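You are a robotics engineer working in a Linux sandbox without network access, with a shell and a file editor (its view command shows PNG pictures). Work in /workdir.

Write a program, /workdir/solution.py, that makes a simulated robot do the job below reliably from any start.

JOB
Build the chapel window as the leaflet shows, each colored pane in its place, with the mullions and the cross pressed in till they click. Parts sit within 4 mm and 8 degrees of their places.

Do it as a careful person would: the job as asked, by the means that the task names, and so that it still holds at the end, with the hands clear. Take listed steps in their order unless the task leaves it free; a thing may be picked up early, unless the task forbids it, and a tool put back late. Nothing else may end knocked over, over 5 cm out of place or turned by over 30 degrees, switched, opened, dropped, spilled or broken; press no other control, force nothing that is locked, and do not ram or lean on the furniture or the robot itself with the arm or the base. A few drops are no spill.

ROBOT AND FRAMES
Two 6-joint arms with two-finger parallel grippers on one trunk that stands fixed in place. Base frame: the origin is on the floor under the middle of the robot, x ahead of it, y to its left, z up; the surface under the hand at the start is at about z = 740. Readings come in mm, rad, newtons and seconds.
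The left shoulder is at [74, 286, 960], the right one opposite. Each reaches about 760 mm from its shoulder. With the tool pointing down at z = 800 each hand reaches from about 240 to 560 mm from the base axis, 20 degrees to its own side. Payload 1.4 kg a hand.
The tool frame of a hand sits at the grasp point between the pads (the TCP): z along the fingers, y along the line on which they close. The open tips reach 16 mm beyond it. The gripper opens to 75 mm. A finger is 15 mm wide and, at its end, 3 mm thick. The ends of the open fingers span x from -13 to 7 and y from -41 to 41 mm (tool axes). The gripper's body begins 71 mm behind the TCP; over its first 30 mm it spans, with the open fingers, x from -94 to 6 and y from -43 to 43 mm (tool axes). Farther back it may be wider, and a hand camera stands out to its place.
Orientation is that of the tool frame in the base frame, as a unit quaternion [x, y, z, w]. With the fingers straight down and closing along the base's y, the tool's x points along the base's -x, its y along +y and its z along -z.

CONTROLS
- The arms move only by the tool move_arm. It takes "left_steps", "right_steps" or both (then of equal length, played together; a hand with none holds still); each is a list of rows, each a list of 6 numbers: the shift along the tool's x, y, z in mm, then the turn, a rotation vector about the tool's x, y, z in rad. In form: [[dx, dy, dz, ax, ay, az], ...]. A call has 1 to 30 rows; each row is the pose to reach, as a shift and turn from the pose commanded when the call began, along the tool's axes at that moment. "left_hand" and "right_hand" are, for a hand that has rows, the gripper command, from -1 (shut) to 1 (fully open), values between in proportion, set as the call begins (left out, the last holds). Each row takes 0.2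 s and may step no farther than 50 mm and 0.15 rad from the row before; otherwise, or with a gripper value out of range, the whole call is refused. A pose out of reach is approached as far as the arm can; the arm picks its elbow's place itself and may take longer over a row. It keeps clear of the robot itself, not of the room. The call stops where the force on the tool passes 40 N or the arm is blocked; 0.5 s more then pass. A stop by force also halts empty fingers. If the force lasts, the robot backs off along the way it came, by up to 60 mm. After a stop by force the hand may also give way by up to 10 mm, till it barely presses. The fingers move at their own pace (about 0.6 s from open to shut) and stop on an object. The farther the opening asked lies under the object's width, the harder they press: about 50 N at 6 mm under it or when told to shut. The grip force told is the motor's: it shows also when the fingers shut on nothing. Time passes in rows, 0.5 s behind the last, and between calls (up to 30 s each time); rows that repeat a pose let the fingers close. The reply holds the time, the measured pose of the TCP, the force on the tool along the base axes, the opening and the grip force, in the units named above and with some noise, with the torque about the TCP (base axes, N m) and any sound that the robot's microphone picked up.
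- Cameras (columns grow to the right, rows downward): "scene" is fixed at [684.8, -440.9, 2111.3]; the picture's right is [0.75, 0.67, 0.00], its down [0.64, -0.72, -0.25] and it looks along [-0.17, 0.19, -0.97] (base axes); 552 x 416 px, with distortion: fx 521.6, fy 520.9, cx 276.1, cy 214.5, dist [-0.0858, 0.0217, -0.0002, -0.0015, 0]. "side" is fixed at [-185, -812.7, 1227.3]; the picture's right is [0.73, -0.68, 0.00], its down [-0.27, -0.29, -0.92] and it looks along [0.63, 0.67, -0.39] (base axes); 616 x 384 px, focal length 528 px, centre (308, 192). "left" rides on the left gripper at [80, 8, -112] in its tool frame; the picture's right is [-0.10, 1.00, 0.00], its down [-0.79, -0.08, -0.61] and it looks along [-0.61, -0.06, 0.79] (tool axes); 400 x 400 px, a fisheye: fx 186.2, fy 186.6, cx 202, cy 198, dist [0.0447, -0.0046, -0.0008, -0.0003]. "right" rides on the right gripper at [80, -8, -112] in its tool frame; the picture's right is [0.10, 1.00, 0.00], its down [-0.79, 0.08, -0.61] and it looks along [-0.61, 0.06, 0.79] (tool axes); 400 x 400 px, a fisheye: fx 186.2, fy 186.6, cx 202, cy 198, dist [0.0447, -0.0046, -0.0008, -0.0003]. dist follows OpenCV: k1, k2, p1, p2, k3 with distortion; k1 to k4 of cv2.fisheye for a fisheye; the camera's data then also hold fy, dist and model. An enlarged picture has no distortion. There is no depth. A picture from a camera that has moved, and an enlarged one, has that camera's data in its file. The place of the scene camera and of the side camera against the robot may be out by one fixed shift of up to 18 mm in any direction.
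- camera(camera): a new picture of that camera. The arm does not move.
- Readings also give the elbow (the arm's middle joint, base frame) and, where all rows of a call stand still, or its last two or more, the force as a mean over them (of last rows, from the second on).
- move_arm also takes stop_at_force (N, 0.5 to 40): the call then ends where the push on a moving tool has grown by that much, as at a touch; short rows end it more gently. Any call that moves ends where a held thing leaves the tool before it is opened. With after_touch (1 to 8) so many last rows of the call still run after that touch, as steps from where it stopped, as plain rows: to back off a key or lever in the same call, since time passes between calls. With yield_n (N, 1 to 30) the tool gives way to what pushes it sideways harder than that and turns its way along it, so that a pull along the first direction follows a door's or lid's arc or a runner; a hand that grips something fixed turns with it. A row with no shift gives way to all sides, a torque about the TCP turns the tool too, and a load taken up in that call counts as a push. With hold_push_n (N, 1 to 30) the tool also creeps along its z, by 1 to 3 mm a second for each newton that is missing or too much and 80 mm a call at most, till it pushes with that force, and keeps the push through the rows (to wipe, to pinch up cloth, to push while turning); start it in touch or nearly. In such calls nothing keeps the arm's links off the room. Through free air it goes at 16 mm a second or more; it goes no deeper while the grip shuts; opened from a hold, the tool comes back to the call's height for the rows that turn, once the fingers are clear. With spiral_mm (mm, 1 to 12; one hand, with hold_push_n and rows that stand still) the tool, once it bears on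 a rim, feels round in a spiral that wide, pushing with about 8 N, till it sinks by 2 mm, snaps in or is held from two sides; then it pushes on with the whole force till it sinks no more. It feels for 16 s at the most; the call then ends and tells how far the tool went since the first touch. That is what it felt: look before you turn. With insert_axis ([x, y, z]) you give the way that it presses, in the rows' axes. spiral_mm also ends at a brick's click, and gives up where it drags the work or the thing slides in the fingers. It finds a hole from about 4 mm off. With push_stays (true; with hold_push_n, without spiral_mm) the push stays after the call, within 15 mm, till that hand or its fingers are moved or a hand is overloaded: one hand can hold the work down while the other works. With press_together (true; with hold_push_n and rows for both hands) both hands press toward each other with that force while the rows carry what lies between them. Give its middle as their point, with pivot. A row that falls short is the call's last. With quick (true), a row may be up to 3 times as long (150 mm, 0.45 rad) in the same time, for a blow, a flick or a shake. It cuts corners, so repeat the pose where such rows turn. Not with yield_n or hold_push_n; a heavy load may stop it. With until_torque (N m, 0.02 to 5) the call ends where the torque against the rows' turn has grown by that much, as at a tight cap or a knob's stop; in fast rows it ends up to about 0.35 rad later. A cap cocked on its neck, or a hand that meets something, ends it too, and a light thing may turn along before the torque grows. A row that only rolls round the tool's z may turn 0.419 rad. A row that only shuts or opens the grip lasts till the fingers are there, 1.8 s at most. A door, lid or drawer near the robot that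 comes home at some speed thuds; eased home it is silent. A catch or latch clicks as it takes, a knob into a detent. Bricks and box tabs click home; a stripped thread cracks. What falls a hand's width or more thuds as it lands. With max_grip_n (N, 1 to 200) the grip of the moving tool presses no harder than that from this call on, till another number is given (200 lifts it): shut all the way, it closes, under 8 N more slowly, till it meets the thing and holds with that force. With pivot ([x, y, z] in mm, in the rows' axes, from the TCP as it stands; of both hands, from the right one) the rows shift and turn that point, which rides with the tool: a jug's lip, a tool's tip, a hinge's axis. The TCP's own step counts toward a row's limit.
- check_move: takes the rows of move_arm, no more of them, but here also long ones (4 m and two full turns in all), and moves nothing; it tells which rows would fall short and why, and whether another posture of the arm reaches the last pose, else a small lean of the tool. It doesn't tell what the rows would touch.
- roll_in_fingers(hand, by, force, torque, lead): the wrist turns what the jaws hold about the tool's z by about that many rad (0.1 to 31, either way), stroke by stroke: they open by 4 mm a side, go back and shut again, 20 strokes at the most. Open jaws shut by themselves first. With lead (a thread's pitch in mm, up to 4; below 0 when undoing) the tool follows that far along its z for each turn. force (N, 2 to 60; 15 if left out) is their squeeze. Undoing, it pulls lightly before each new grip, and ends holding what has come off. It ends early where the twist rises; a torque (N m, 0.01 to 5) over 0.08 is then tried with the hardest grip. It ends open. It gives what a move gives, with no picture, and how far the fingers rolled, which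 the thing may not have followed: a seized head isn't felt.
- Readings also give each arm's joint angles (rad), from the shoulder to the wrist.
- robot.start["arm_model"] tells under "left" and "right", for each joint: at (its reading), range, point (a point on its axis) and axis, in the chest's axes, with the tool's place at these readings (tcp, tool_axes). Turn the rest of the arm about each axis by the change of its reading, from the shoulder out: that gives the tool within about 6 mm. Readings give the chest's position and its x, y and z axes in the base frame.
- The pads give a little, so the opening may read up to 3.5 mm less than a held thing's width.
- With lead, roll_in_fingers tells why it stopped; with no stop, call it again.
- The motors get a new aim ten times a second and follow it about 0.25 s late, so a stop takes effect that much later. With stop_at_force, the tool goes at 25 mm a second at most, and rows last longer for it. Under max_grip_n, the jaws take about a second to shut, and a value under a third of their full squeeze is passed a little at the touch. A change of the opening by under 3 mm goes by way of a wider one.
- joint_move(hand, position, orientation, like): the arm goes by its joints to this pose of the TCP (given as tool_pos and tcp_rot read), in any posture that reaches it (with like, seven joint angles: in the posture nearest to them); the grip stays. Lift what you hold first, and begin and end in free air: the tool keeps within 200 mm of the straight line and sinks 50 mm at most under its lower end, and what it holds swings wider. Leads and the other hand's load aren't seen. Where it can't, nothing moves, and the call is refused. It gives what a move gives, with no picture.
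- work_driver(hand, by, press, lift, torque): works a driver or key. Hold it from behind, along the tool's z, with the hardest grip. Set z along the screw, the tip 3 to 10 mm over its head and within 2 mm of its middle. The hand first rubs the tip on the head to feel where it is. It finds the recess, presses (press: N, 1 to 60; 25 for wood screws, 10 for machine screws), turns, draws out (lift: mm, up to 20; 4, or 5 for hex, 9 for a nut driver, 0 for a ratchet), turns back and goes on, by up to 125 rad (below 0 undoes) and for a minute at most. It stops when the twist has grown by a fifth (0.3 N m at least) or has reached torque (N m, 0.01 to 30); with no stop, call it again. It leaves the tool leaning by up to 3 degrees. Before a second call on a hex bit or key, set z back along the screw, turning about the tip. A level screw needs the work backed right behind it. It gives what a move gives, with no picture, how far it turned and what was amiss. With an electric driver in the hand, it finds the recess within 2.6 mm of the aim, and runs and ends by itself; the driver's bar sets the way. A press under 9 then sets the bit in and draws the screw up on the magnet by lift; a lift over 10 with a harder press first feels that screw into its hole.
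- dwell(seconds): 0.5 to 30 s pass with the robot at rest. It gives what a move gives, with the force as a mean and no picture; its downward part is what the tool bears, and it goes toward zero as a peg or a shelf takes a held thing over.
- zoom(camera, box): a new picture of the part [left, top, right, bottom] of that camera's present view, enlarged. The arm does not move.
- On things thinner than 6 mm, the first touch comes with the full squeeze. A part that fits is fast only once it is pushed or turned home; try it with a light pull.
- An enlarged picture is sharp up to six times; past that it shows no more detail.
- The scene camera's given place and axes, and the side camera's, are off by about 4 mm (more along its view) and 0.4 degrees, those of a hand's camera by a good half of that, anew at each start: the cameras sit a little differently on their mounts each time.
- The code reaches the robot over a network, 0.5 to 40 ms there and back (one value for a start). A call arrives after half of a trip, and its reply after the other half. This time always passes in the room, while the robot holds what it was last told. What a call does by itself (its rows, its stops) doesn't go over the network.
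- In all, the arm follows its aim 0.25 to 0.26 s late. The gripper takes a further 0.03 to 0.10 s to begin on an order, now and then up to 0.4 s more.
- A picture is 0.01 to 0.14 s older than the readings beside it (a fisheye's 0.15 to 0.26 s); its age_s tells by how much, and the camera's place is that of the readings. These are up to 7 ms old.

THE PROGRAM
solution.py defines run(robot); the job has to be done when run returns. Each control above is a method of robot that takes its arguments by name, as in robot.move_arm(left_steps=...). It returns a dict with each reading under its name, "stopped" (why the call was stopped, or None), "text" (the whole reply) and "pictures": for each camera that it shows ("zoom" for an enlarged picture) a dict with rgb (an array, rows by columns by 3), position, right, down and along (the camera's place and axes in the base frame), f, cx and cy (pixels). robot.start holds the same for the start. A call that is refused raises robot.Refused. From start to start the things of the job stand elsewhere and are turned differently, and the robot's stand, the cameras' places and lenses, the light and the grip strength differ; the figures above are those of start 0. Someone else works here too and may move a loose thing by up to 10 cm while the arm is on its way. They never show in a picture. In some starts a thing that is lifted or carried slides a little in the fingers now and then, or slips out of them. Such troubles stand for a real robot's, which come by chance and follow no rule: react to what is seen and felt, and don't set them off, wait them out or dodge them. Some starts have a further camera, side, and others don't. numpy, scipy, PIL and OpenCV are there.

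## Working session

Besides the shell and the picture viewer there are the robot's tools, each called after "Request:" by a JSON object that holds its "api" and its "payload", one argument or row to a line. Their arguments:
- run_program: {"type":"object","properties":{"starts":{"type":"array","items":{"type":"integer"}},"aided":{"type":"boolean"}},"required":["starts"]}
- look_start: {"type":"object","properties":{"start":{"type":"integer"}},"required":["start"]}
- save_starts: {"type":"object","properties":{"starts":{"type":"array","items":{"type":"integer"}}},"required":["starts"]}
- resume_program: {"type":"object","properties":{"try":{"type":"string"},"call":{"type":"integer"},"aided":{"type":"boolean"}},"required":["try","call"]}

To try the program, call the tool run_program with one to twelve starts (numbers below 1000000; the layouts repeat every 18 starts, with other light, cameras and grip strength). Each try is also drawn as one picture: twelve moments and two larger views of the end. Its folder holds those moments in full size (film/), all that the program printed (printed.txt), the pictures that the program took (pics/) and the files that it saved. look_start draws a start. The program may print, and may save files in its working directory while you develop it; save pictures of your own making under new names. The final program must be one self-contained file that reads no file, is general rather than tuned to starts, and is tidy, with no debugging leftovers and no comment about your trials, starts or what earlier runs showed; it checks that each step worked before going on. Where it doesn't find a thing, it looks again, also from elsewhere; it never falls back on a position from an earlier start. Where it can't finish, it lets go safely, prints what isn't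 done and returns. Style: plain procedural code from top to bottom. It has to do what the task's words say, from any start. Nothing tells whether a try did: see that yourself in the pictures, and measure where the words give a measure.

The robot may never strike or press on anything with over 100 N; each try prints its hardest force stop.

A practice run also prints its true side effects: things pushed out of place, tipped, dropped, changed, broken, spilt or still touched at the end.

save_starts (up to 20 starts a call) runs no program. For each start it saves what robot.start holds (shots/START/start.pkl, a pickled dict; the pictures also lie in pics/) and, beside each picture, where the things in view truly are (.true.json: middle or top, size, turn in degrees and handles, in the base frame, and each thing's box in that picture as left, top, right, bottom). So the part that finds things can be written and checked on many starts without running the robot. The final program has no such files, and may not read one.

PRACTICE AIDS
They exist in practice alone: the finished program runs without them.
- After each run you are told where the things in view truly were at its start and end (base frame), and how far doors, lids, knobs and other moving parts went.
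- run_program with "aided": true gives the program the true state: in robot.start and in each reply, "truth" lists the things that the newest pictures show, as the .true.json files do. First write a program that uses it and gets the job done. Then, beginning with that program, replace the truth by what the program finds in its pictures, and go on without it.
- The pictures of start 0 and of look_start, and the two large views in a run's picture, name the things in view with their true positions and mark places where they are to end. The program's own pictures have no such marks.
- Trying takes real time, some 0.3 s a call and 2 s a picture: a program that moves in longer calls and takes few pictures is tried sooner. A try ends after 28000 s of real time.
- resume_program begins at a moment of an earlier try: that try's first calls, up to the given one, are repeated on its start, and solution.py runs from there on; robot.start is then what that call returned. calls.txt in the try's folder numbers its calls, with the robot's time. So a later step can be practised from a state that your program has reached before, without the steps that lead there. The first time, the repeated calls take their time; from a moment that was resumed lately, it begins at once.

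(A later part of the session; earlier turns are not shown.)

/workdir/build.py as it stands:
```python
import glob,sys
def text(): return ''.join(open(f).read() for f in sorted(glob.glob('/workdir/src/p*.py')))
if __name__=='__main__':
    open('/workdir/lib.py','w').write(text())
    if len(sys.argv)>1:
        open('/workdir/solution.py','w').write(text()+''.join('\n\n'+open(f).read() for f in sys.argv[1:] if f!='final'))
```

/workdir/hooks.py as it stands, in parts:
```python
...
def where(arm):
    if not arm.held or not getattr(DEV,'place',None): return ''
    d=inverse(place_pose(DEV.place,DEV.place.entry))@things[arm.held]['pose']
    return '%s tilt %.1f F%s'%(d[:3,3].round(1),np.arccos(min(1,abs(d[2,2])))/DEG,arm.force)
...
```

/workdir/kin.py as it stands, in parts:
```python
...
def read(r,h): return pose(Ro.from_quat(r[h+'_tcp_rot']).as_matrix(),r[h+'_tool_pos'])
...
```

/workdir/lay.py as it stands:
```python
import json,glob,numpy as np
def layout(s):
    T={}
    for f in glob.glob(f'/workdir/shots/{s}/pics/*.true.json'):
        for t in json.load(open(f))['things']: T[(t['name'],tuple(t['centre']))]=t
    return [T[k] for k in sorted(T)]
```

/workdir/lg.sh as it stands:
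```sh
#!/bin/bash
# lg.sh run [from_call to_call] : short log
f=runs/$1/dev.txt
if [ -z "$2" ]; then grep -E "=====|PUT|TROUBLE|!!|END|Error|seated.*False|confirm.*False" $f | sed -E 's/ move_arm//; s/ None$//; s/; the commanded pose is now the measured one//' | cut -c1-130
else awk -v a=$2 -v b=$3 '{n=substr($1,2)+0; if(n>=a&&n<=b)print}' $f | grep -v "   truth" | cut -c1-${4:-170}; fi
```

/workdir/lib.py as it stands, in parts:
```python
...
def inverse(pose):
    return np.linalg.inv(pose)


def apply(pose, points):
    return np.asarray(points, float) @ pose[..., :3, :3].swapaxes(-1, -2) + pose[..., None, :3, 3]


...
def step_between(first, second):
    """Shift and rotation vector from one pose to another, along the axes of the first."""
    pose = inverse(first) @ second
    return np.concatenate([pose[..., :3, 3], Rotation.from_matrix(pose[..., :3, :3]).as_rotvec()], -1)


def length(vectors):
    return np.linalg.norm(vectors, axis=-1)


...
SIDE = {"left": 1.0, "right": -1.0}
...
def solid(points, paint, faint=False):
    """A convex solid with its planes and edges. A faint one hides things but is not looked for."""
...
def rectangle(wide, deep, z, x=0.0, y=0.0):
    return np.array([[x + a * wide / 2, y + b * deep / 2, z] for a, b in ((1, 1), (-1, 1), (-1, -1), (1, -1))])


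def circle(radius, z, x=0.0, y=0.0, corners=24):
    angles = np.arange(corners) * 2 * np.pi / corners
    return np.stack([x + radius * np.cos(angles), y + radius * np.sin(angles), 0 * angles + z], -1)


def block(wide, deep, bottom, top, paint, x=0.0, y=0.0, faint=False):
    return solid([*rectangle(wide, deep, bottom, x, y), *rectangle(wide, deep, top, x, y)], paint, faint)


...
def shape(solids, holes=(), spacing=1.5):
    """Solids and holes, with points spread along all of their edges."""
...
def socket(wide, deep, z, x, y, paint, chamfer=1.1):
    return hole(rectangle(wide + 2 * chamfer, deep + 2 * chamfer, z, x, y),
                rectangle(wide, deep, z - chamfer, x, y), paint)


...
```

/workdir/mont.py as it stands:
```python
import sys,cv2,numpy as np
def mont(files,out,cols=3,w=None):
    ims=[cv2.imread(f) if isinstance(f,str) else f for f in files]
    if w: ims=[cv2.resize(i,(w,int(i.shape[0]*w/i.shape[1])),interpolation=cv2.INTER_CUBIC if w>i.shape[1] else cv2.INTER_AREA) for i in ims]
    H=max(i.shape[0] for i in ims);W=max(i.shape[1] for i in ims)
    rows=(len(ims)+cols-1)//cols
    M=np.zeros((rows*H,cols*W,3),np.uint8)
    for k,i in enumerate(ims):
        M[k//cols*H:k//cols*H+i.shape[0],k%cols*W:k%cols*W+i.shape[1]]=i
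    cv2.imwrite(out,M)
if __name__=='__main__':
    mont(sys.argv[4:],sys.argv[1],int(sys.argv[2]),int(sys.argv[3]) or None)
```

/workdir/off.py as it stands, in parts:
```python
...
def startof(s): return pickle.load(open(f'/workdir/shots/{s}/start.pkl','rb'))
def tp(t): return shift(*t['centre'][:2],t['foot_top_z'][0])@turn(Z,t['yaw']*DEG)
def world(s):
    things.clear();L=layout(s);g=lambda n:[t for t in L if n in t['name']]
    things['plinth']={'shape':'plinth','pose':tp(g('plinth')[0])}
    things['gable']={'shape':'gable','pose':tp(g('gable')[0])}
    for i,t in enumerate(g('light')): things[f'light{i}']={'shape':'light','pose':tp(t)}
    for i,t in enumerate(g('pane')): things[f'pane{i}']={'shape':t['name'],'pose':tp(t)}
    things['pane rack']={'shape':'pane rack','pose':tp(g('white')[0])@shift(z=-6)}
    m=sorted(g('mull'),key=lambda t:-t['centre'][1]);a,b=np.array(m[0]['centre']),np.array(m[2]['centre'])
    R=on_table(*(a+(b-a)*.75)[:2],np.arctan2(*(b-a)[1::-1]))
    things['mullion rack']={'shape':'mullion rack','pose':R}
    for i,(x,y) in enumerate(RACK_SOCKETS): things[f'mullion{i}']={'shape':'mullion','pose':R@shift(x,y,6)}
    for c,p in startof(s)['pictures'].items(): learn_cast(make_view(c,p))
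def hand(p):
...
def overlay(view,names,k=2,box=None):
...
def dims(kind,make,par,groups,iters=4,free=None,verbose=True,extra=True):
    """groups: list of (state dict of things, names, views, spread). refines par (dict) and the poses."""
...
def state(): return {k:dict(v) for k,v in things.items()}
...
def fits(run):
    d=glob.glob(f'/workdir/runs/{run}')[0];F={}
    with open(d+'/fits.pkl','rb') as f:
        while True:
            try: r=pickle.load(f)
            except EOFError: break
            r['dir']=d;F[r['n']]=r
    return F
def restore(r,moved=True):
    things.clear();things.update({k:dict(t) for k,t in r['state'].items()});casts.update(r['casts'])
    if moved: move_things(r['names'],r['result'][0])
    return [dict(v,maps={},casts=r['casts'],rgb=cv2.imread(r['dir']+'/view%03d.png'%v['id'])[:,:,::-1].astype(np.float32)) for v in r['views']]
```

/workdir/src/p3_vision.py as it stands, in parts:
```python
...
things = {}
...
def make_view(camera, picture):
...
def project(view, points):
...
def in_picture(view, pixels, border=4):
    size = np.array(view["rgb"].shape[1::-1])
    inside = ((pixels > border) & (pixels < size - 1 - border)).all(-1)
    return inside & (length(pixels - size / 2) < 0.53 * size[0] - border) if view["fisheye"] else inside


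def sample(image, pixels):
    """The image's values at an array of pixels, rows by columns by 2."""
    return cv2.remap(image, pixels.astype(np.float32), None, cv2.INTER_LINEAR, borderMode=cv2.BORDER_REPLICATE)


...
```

```bash
cd /workdir && ./lg.sh 029_start21 880 956 190 | grep -v "fit#.*plinth" | cut -c1-175 | head -75
```

```text
[882 2563s]     settle (0.7, 0.012) (0.2 1.0 0.1|0.2) (-0.5 -1.7 0.1|0.4) (0.3 -0.7 0.4|0.3) (-0.6 1.0 -0.6|0.3) (-0.5 1.0 -0.2|0.2) (0.5 -0.9 -0.0|0.4) (0.6 -0.4 -0.0|0.4) (0
[884 2565s]   fit#457 gable 2 found 0.85 move [ 0.4 -0.1 -0.2] [ 0.  -0.1 -0. ]
[884 2566s]   fit#458 gable 2 found 0.85 move [ 0.4 -0.1 -0.2] [ 0.  -0.1 -0. ]
[884 2566s]   fit#459 gable 2 found 0.85 move [ 0.4 -0.1 -0.2] [ 0.  -0.1 -0. ]
[884 2567s]    look [-0.4  0.2 -0.2] [0.3 2.1 5.7] tilt 0.4 F[ 0.4 -0.3 -1.5]
[886 2576s]     settle (0.7, 0.012) (1.4 -0.9 -0.1|0.6) (-0.1 -0.2 -0.6|0.3)
[888 2579s]   fit#461 gable 2 found 0.90 move [-0.4  0.   0.2] [-0.   0.2 -0.1]
[888 2579s]   fit#462 gable 2 found 0.90 move [-0.5 -0.   0.2] [-0.   0.2 -0.1]
[888 2580s]   fit#463 gable 2 found 0.90 move [-0.5 -0.   0.2] [-0.   0.1 -0.1]
[888 2580s]    look [-0.1  0.   0.2] [0.5 0.2 5.7] tilt 0.2 F[-1.5  0.7 -3. ]
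[888 2580s] over [0.5 0.2 5.7] tilt 0.2 F[-1.5  0.7 -3. ]
[889 2586s] dip 0.0 [ 0.9 -0.3  1.7] tilt 0.4 F[-0.6  1.1 -2.5]
[889 2586s] let go [ 0.9 -0.3  1.7] tilt 0.4 F[-0.6  1.1 -2.5]
[893 2595s]   fit#466 gable 2 found 0.94 move [ 0.2 -0.1 -0. ] [-0.1 -1.1 -0.2]
[893 2595s]   fit#467 gable 2 found 0.94 move [ 0.2 -0.1 -0. ] [-0.1 -1.1 -0.2]
[893 2595s] seated gable True
[893 2595s] PUT gable latched 4
[893 2595s] ===== cross cross -> gable left 38 tilt 32 cost 0.32
[895 2603s]   fit#468 holder 1 found 0.73 move [ 2.1  0.9 -1.1] [ 0.1 -0.  -0.2]
[895 2604s]   fit#469 cross 1 found 0.85 move [-1.1  0.2 -0.1] [-0.8 -2.5  0. ]
[898 2609s]     settle (2.0, 0.03) (2.0 0.2 4.1|0.6) (-1.0 -0.6 -1.9|0.6) (0.2 -0.6 0.1|0.3)
[900 2614s]   fit#470 holder 1 found 0.87 move [ 1.2 -1.2 -0.6] [-0.   0.  -0.2]
[904 2622s]     settle (0.8, 0.015) (2.6 0.7 -0.6|0.2) (1.7 0.5 1.5|0.2) (-1.4 0.2 0.3|0.7) (-0.7 0.2 -0.0|0.5)
[905 2624s] closed 36.5 [ 0.57  0.   -0.49]
[907 2630s]   fit#471 cross 1 found 0.90 move [ 0.5 -0.2 -1. ] [ 0.  -0.1 -0.1]
[907 2630s]   fit#472 cross 1 found 0.89 move [ 3.8 -1.2 -2.6] [0.1 0.2 0. ]
[907 2630s]   fit#473 cross 1 found 0.86 move [ 4.2 -1.4 -2.7] [0.1 0.3 0. ]
[910 2641s]   fit#474 cross 2 found 0.88 move [ 0.9  0.  -0.4] [-0.  -0.7 -0.1]
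[910 2641s]   fit#475 cross 2 found 0.86 move [ 0.7  0.  -0.4] [-0.1 -1.  -0.1]
[910 2642s]   fit#476 cross 2 found 0.87 move [ 0.9  0.  -0.5] [-0.  -0.9 -0.1]
[910 2642s]    look [ 3.3  2.2 -2.7] [ 4.3  6.4 26.9] tilt 1.4 F[-3.3  1.7 -2.3]
[910 2643s]   fit#478 gable 2 found 0.91 move [-0.1 -0.   0.1] [-0. -0. -0.]
[913 2654s]     settle (0.7, 0.012) (-0.3 -0.7 0.5|0.2) (-0.2 -0.6 0.6|0.2)
[915 2657s]   fit#479 cross 2 found 0.95 move [ 0.1 -0.1 -0.2] [ 0.1 -0.1  0. ]
[915 2657s]   fit#480 cross 2 found 0.97 move [ 0.4 -0.1 -0.4] [ 0.1 -0.   0.1]
[915 2657s]   fit#481 cross 2 found 0.96 move [ 0.3 -0.1 -0.3] [ 0.1 -0.1  0.1]
[915 2658s]    look [ 0.5 -0.2 -0.4] [ 0.9 -0.2  6. ] tilt 0.3 F[ 2.3 -1.3  0.4]
[915 2659s]   fit#483 gable 2 found 0.87 move [-0.1 -0.   0. ] [-0.   0.1  0. ]
[916 2664s]     settle (0.7, 0.012) (-0.3 -0.2 -0.4|0.1)
[918 2667s]   fit#484 cross 2 found 0.98 move [-0.1 -0.   0.1] [-0.   0.1  0. ]
[918 2668s]    look [0.2 0.1 0.1] [ 0.4 -0.3  5.7] tilt 0.2 F[ 1.7 -0.8  0.2]
[918 2668s]   fit#486 gable 2 found 0.86 move [ 0.1 -0.  -0. ] [-0. -0.  0.]
[918 2668s]     settle (0.7, 0.012) 
[918 2668s] over [ 0.4 -0.4  5.7] tilt 0.2 F[ 1.7 -0.8  0.2]
[919 2674s] dip 0.8 [ 0.1 -0.7 -0.7] tilt 1.1 F[-4.1  0.7 -0.5]
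[919 2674s] over [ 0.1 -0.7 -0.7] tilt 1.1 F[-4.1  0.7 -0.5]
[920 2678s] dip 2.0 [ 0.7 -0.8 -1. ] tilt 1.1 F[-0.7  0.2  2.5]
[924 2693s]     settle (0.7, 0.012) (-0.9 0.5 -3.6|0.7) (-0.3 0.6 -0.7|0.5) (-0.4 0.1 -0.6|0.3)
[926 2697s]   fit#487 cross 2 found 0.95 move [ 0.  0. -0.] [-0.  0. -0.]
[926 2698s]    look [-0.9  0.3  0. ] [-1.  -0.   5.3] tilt 0.3 F[-0.5  0.9 -2.1]
[926 2698s]   fit#489 gable 2 found 0.84 move [0. 0. 0.] [0. 0. 0.]
[927 2704s]     settle (0.7, 0.012) (-0.1 0.6 -0.3|0.2)
[929 2707s]   fit#490 cross 2 found 0.97 move [ 0.1 -0.  -0.1] [ 0.1 -0.1  0.1]
[929 2709s]    look [-0.2  0.2 -0. ] [-0.8  0.4  5.6] tilt 0.3 F[-0.8  0.2 -1.9]
[929 2709s]   fit#492 gable 2 found 0.85 move [ 0. -0. -0.] [-0.   0.1 -0. ]
[929 2709s]     settle (0.7, 0.012) 
[929 2709s] over [-0.9  0.3  5.7] tilt 0.3 F[-0.8  0.2 -1.9]
[930 2717s] dip 0.8 [-1.1  0.3 -0.8] tilt 0.9 F[-0.6  0.4  0.7]
[930 2717s] over [-1.1  0.3 -0.8] tilt 0.9 F[-0.6  0.4  0.7]
[931 2722s] dip 2.0 [-1.   0.2 -1.2] tilt 1.0 F[-2.7  1.8  1.6]
[932 2726s]     settle (0.7, 0.012) 
[934 2729s]   fit#493 cross 2 found 0.92 move [ 0.3 -0.  -0.1] [-0.   0.3 -0.2]
[934 2730s]   fit#494 cross 2 found 0.91 move [ 2.2 -0.2 -0.9] [0.  1.3 0.1]
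[934 2730s]   fit#495 cross 2 found 0.91 move [ 2.8 -0.2 -1.1] [-0.   1.6  0.2]
[934 2731s]    look [ 1.1 -0.4 -0. ] [ 1.6 -0.8  5.8] tilt 0.8 F[ 1.2 -0.1  0.2]
[934 2732s]   fit#497 gable 2 found 0.87 move [0. 0. 0.] [ 0.  0. -0.]
[944 2762s]     settle (0.7, 0.012) (-0.8 -0.1 -2.4|0.4) (-0.0 -1.6 0.5|0.5) (-0.3 1.1 -1.2|0.5) (1.9 -0.8 2.5|0.4) (1.6 -1.0 2.3|0.3) (-1.6 -0.0 -2.1|0.6) (-0.8 0.3 -1.2|0.4)
[946 2765s]   fit#498 cross 2 found 0.97 move [-0.  -0.  -0.1] [ 0.1 -0.   0.1]
[946 2765s]    look [-0.1  0.1 -0. ] [-0.3 -0.2  5.5] tilt 0.2 F[ 0.1  0.4 -1.5]
[946 2766s]   fit#500 gable 2 found 0.83 move [0.1 0.  0. ] [ 0. -0.  0.]
[946 2766s]     settle (0.7, 0.012) 
[946 2766s] over [-0.3 -0.2  5.5] tilt 0.2 F[ 0.1  0.4 -1.5]
[947 2771s] dip 0.8 [ 0.2 -0.4 -1. ] tilt 1.1 F[-2.2  0.4  0.6]
[947 2771s] over [ 0.2 -0.4 -1. ] tilt 1.1 F[-2.2  0.4  0.6]
[948 2775s] dip 2.0 [ 1.4 -0.6 -1.2] tilt 1.1 F[-0.5  0.9  1.8]
```

```bash
cd /workdir && cat > t34.py <<'E'
exec(open('off.py').read())
ims=[]
for run,n in (('029_start21',484),('029_start26',None),('029_start28',None)):
    F=fits(run)
    if n is None: n=[k for k in F if F[k]['names']==['cross'] and len(F[k]['views'])==2 and F[k]['state']['cross']['base'] in SIDE][-1]
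    r=F[n];V=restore(F[[k for k in F if k>n and F[k]['names']==['gable']][0]]);print(run,n)
    ims.append(np.vstack([overlay(V[1],['cross','gable'],2)[100:700,100:700],cv2.resize(V[1]['rgb'].astype(np.uint8)[50:350,50:350,::-1],(600,600),interpolation=cv2.INTER_CUBIC)]))
cv2.imwrite('v/a.png',np.hstack(ims))
E
python3 t34.py; for s in 26 28; do grep -A200 "===== cross" runs/029_start$s/dev.txt | grep -E "dip|over|pressed|let go|cross 1|!!" | cut -c1-120; done
```

```text
029_start21 484
029_start26 323
029_start28 550
[696 2047s]   fit#301 cross 1 found 0.88 move [-1.1  0.  -0.1] [-0.2 -3.1 -1.1]
[706 2070s]   fit#303 cross 1 found 0.93 move [ 0.7 -0.2 -0.5] [-0.3 -0.2 -0. ]
[706 2070s]   fit#304 cross 1 found 0.93 move [ 2.3 -0.5 -1.2] [-0.2  0.2  0.1]
[706 2070s]   fit#305 cross 1 found 0.93 move [ 2.4 -0.5 -1.3] [-0.2  0.2  0.1]
[720 2114s] over [-0.5  0.7  6. ] tilt 0.4 F[-1.1  0.2 -0.2]
[721 2120s] dip 0.8 [-0.2  1.1 -7.5] tilt 1.4 F[-0.5  0.8 -0.9]
[721 2120s] let go [-0.2  1.1 -7.5] tilt 1.4 F[-0.5  0.8 -0.9]
[729 2137s]    !! move_arm snap None
[729 2137s] pressed  [-1.9  0.3  0.3] 5 of 5
[1207 3433s]   fit#510 cross 1 found 0.97 move [-0.1  1.2 -0. ] [-0.6 -0.3 -0.4]
[1214 3447s]   fit#512 cross 1 found 0.95 move [-0.3  0.4 -0.4] [-0.2 -0.3  0.1]
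[1214 3447s]   fit#513 cross 1 found 0.80 move [-1.8  7.   6.1] [-4.6 -1.6 -0.2]
[1214 3447s]   fit#514 cross 1 found 0.90 move [-2.3  9.4  6. ] [-13.2  -3.1  -0.3]
[1244 3530s] over [ 0.2 -1.   6.1] tilt 0.3 F[-1.   0.2 -1.3]
[1245 3536s] dip 0.8 [ 0.2 -0.5 -1.9] tilt 0.8 F[-0.9 -0.1 -0.1]
[1245 3536s] over [ 0.2 -0.5 -1.9] tilt 0.8 F[-0.9 -0.1 -0.1]
[1246 3540s] dip 2.0 [ 2.  -0.3 -4.3] tilt 0.8 F[-2.3  0.4 -1.1]
[1254 3565s] over [ 0.3 -0.2  6.6] tilt 0.5 F[-1.   0.8 -1.9]
[1255 3571s] dip 0.8 [ 1.5 -0.4 -3.3] tilt 1.0 F[-1.6 -0.2  0. ]
[1255 3571s] over [ 1.5 -0.4 -3.3] tilt 1.0 F[-1.6 -0.2  0. ]
[1256 3575s] dip 2.0 [ 2.5 -0.3 -8. ] tilt 1.4 F[-0.3 -0.3 -0.3]
[1256 3575s] let go [ 2.5 -0.3 -8. ] tilt 1.4 F[-0.3 -0.3 -0.3]
[1265 3592s]    !! move_arm snap None
[1265 3592s] pressed  [-1.3  0.8 -0.4] 5 of 5
```

View /workdir/v/a.png

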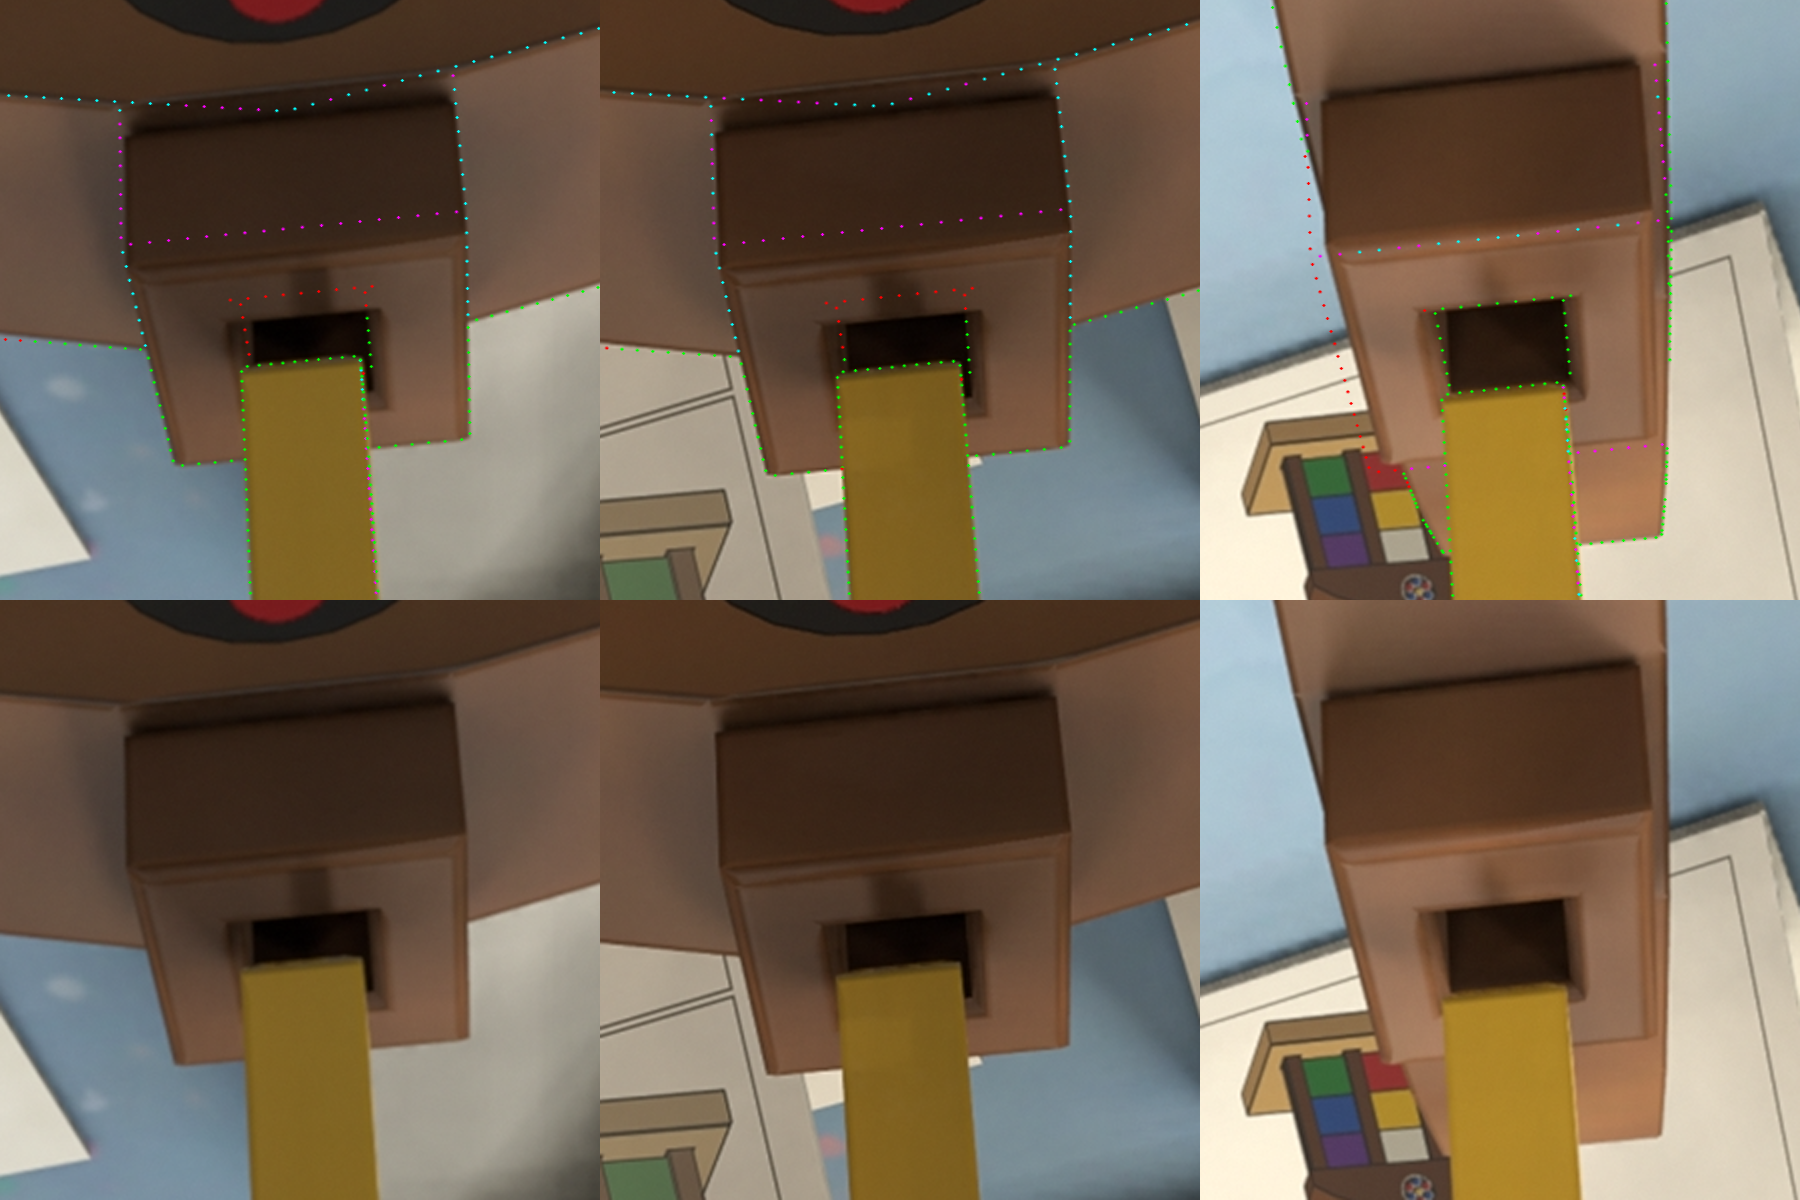

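```bash
cd /workdir && cat > t35.py <<'E'
exec(open('off.py').read())
ims=[]
for run,n in (('029_start21',484),('029_start26',323),('029_start28',550)):
    F=fits(run);V=restore(F[[k for k in F if k>n and F[k]['names']==['gable']][0]]);G=things['gable']['pose']
    print(run,'eye',(inverse(G)@V[1]['pose'])[:3,3],'gable in plinth',step_between(things['plinth']['pose'],G))
    x,y=np.meshgrid(np.arange(-20,20,1/15),np.arange(-20,20,1/15))
    im=sample(V[1]['rgb'],project(V[1],apply(G,np.stack([x,y,0*x+70],-1).reshape(-1,3))).reshape(600,600,2))
    im=(255*(im/255)**.6).astype(np.uint8)[:,:,::-1].copy()
    for h in (14,5.35,6.75): cv2.rectangle(im,(int(300-15*h),)*2,(int(300+15*h),)*2,(0,255,0),1)
    ims.append(im)
cv2.imwrite('v/a.png',np.hstack(ims))
E
python3 t35.py
```

```text
029_start21 eye [  -6.77  -132.713  187.16 ] gable in plinth [  0.163 -27.861 146.132   0.018  -0.003  -0.003]
029_start26 eye [  3.702 127.732 183.892] gable in plinth [  0.386 -28.707 145.788  -0.022   0.003   0.   ]
029_start28 eye [-132.367    7.601  173.17 ] gable in plinth [ -1.623 -28.442 146.97    0.004   0.006  -0.   ]
```

View /workdir/v/a.png

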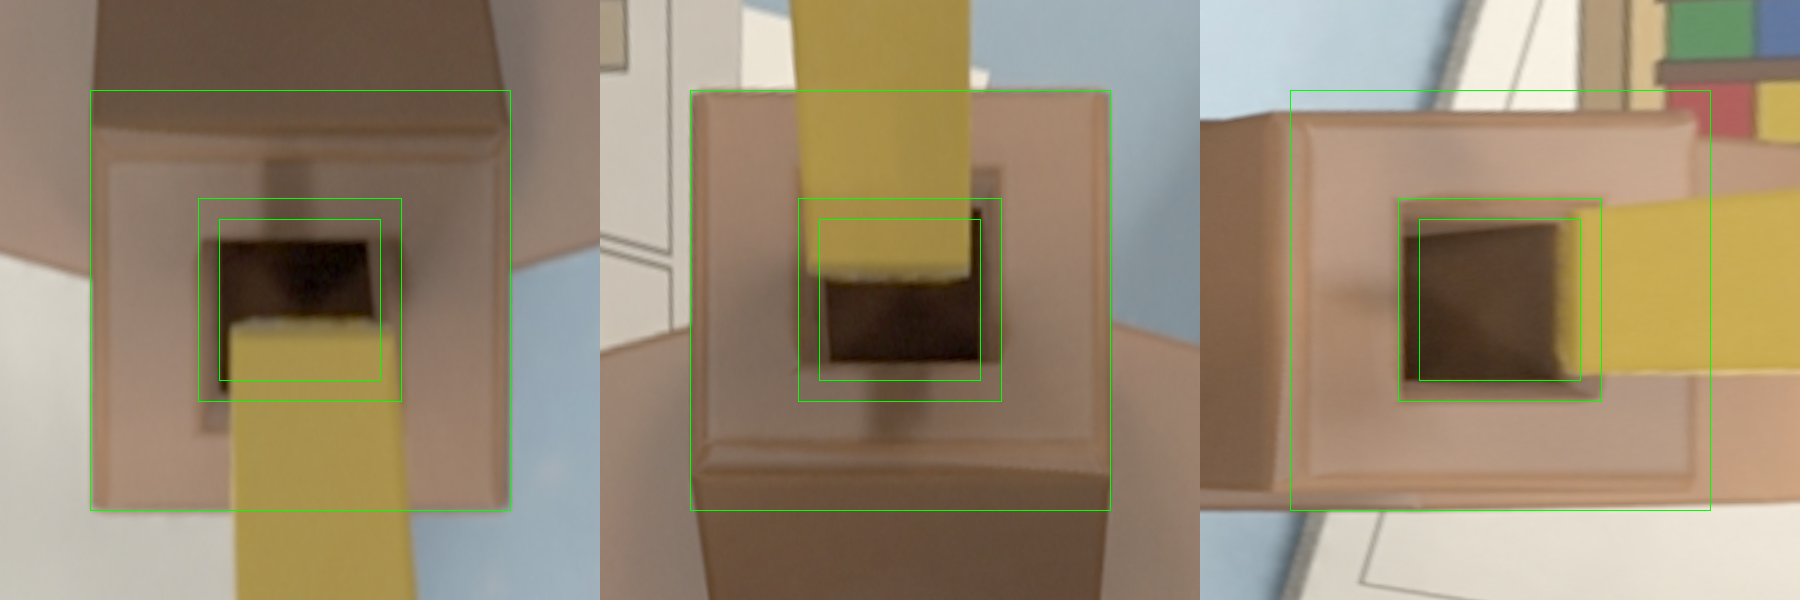

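```bash
cd /workdir && cat > t36.py <<'E'
exec(open('off.py').read())
ims=[]
for run in ('029_start21','029_start26'):
    F=fits(run);ks=[k for k in F if F[k]['names']==['gable'] and len(F[k]['views'])==2 and F[k]['state']['gable']['base'] in SIDE]
    V=restore(F[ks[-1]]);G=things['gable']['pose'];eye=(inverse(G)@V[1]['pose'])[:3,3];print(eye)
    x,z=np.meshgrid(np.arange(-120,120,1/7),np.arange(75,-10,-1/7))
    P=apply(G,np.stack([x,0*x+15*np.sign(eye[1]),z],-1).reshape(-1,3));u=project(V[1],P).reshape(*x.shape,2)
    im=np.where(in_picture(V[1],u,0)[...,None],sample(V[1]['rgb'],u),sample(V[0]['rgb'],project(V[0],P).reshape(*x.shape,2)))
    im=(255*(im/255)**.6).astype(np.uint8)[:,:,::-1].copy()
    for a in (1,-1):
      for px,pz in [(110,0),(110,18),(90,31),(62,43),(33,51.5),(0,58.5)]: cv2.circle(im,(int((a*px+120)*7),int((75-pz)*7)),3,(0,255,0),-1)
    ims.append(im)
cv2.imwrite('v/a.png',np.vstack(ims))
E
python3 t36.py
```

```text
[  6.399 130.491 127.136]
[  4.815 120.781 144.431]
```

View /workdir/v/a.png

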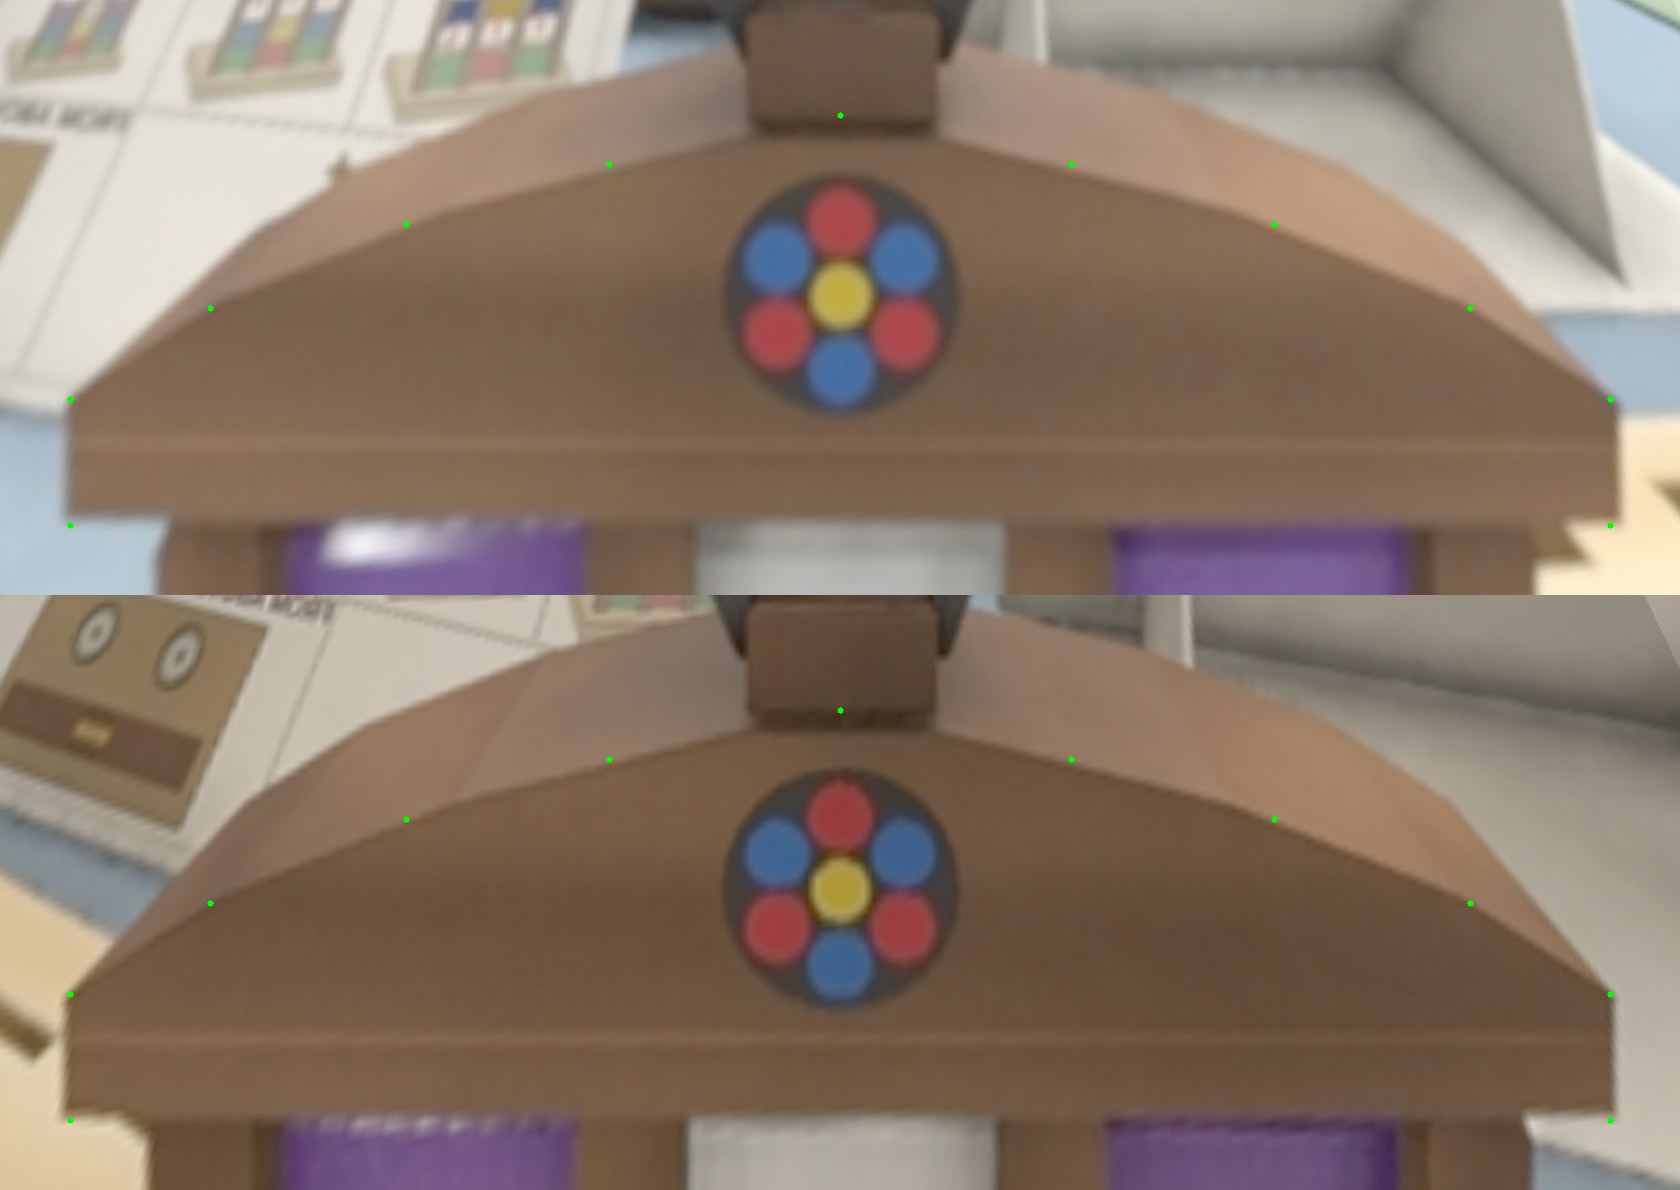

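```bash
cd /workdir && cat > t37.py <<'E'
exec(open('off.py').read())
def make(L=110.,z0=18.,z1=31.,z2=45.5,z3=56.,t=15.,tb=15.,bx=28.,by=25.,top=70.,c=1.,h=10.7,hc=1.4,zb=0.01):
    arch=[(L,12),(L,z0),(90,z1),(55,z2),(14,z3)]
    body=solid([(a*x,b*t,z) for x,z in arch for a in (1,-1) for b in (1,-1)],'brown')
    skirt=block(2*L,2*tb,zb,12,'brown')
    boss=solid([*rectangle(bx,by,50),*rectangle(bx,by,top-c),*rectangle(bx-2*c,by-2*c,top)],'brown')
    return shape([body,skirt,boss],[socket(h,h,top,0,0,'brown',hc)])
G=[]
for run in ('029_start21','029_start26','029_start28','029_start19'):
    F=fits(run);seen=set();last=None;rows=[]
    for k,r in F.items():
        if r['names']==['gable'] and r['views'][-1]['id'] not in seen and r['result'][1]>.6:
            seen.add(r['views'][-1]['id']);eye=(inverse(r['state']['gable']['pose'])@r['views'][0]['pose'])[:3,3]
            if last is None or length(eye-last)>12:
                last=eye;V=restore(r);G.append((state(),['gable'],V,np.diag([3,3,3,.03,.03,.03])));rows.append((k,len(V),eye.round().tolist()))
    print(run,rows)
par=dict(L=110.,z0=18.,z1=31.,z2=45.5,z3=56.,t=15.,tb=15.,bx=28.,by=25.,top=70.,c=1.,h=10.7,hc=1.4,zb=0.01)
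dims('gable',make,par,G,5,free=[k for k in par if k not in('top',)])
E
python3 t37.py; python3 - <<'E'
import pickle,cv2,numpy as np,glob
exec(open('/workdir/off.py').read())
ims=[]
for s in range(18):
    t=[t for t in layout(s) if 'gable' in t['name']][0];G=tp(t);d=startof(s)['pictures']
    if 'side' not in d: continue
    v=make_view('side',d['side']);u=project(v,apply(G,[(0,0,33)]))[0].round().astype(int);eye=(inverse(G)@v['pose'])[:3,3]
    im=cv2.resize(d['side']['rgb'][max(0,u[1]-20):u[1]+20,max(0,u[0]-25):u[0]+25,::-1],(200,160),interpolation=cv2.INTER_CUBIC)
    cv2.putText(im,'%d y%+d'%(s,np.sign(eye[1])),(3,15),0,.5,(0,0,255),1);ims.append(im)
cv2.imwrite('/workdir/v/a.png',np.vstack([np.hstack(ims[i:i+6]) for i in (0,6,12)]))
E
```

```text
029_start21 [(13, 1, [26.0, 127.0, 291.0]), (436, 1, [7.0, 130.0, 156.0]), (437, 1, [7.0, 132.0, 130.0]), (466, 2, [-6.0, -131.0, 192.0]), (478, 2, [-4.0, -129.0, 204.0]), (483, 2, [-5.0, -133.0, 187.0]), (510, 2, [-8.0, -133.0, 206.0]), (513, 2, [-8.0, -133.0, 189.0]), (538, 2, [-8.0, -134.0, 206.0]), (543, 2, [-9.0, -134.0, 190.0]), (579, 2, [-13.0, -140.0, 203.0]), (584, 2, [-8.0, -128.0, 191.0]), (607, 2, [-8.0, -127.0, 210.0]), (612, 2, [-8.0, -129.0, 191.0]), (651, 2, [-7.0, -126.0, 210.0]), (656, 2, [-8.0, -127.0, 192.0])]
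029_start26 [(13, 1, [45.0, 65.0, 307.0]), (280, 1, [5.0, 121.0, 175.0]), (281, 1, [6.0, 122.0, 145.0]), (298, 2, [5.0, 119.0, 211.0]), (310, 2, [6.0, 129.0, 200.0]), (315, 2, [5.0, 129.0, 186.0])]
029_start28 [(13, 1, [109.0, 67.0, 292.0]), (386, 1, [130.0, -6.0, 155.0]), (387, 1, [132.0, -7.0, 107.0]), (404, 2, [-127.0, 6.0, 166.0]), (408, 1, [10.0, -142.0, 97.0]), (410, 1, [10.0, -142.0, 70.0]), (493, 1, [-11.0, 145.0, 95.0]), (494, 1, [-12.0, 144.0, 69.0]), (507, 2, [11.0, -143.0, 130.0]), (519, 2, [-136.0, 3.0, 179.0]), (524, 2, [-134.0, 6.0, 165.0])]
029_start19 [(14, 1, [90.0, 88.0, 290.0])]
found 0.83 mad 0.33 L=110.69(0.20) z0=17.25(0.14) z1=30.89(0.10) z2=45.05(0.07) z3=55.31(0.06) t=15.12(0.04) tb=14.96(0.11) bx=28.23(0.06) by=25.89(0.11) c=1.19(0.03) h=10.90(0.05) hc=1.56(0.07) zb=0.14(0.13) bias [-0.13   0.039  0.104]
found 0.86 mad 0.27 L=110.69(0.19) z0=17.10(0.13) z1=30.75(0.09) z2=44.76(0.06) z3=54.91(0.05) t=15.19(0.04) tb=14.95(0.10) bx=28.25(0.06) by=26.36(0.09) c=1.22(0.02) h=11.00(0.04) hc=1.36(0.06) zb=0.14(0.12) bias [-0.164  0.031  0.125]
found 0.92 mad 0.31 L=110.34(0.19) z0=17.09(0.13) z1=30.49(0.08) z2=44.36(0.05) z3=54.44(0.04) t=15.21(0.04) tb=14.96(0.10) bx=28.14(0.06) by=26.46(0.09) c=1.18(0.02) h=11.02(0.04) hc=1.30(0.04) zb=0.21(0.14) bias [-0.177 -0.042  0.12 ]
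found 0.94 mad 0.23 L=110.28(0.21) z0=17.07(0.15) z1=30.40(0.09) z2=44.26(0.06) z3=54.22(0.04) t=15.17(0.04) tb=15.00(0.12) bx=28.16(0.06) by=26.42(0.09) c=1.22(0.02) h=11.00(0.04) hc=1.37(0.03) zb=0.17(0.16) bias [-0.198 -0.097  0.098]
found 0.94 mad 0.21 L=110.29(0.21) z0=17.01(0.15) z1=30.35(0.09) z2=44.23(0.06) z3=54.17(0.04) t=15.15(0.04) tb=14.99(0.11) bx=28.15(0.06) by=26.39(0.09) c=1.22(0.02) h=10.98(0.04) hc=1.38(0.03) zb=0.10(0.14) bias [-0.208 -0.123  0.097]
```

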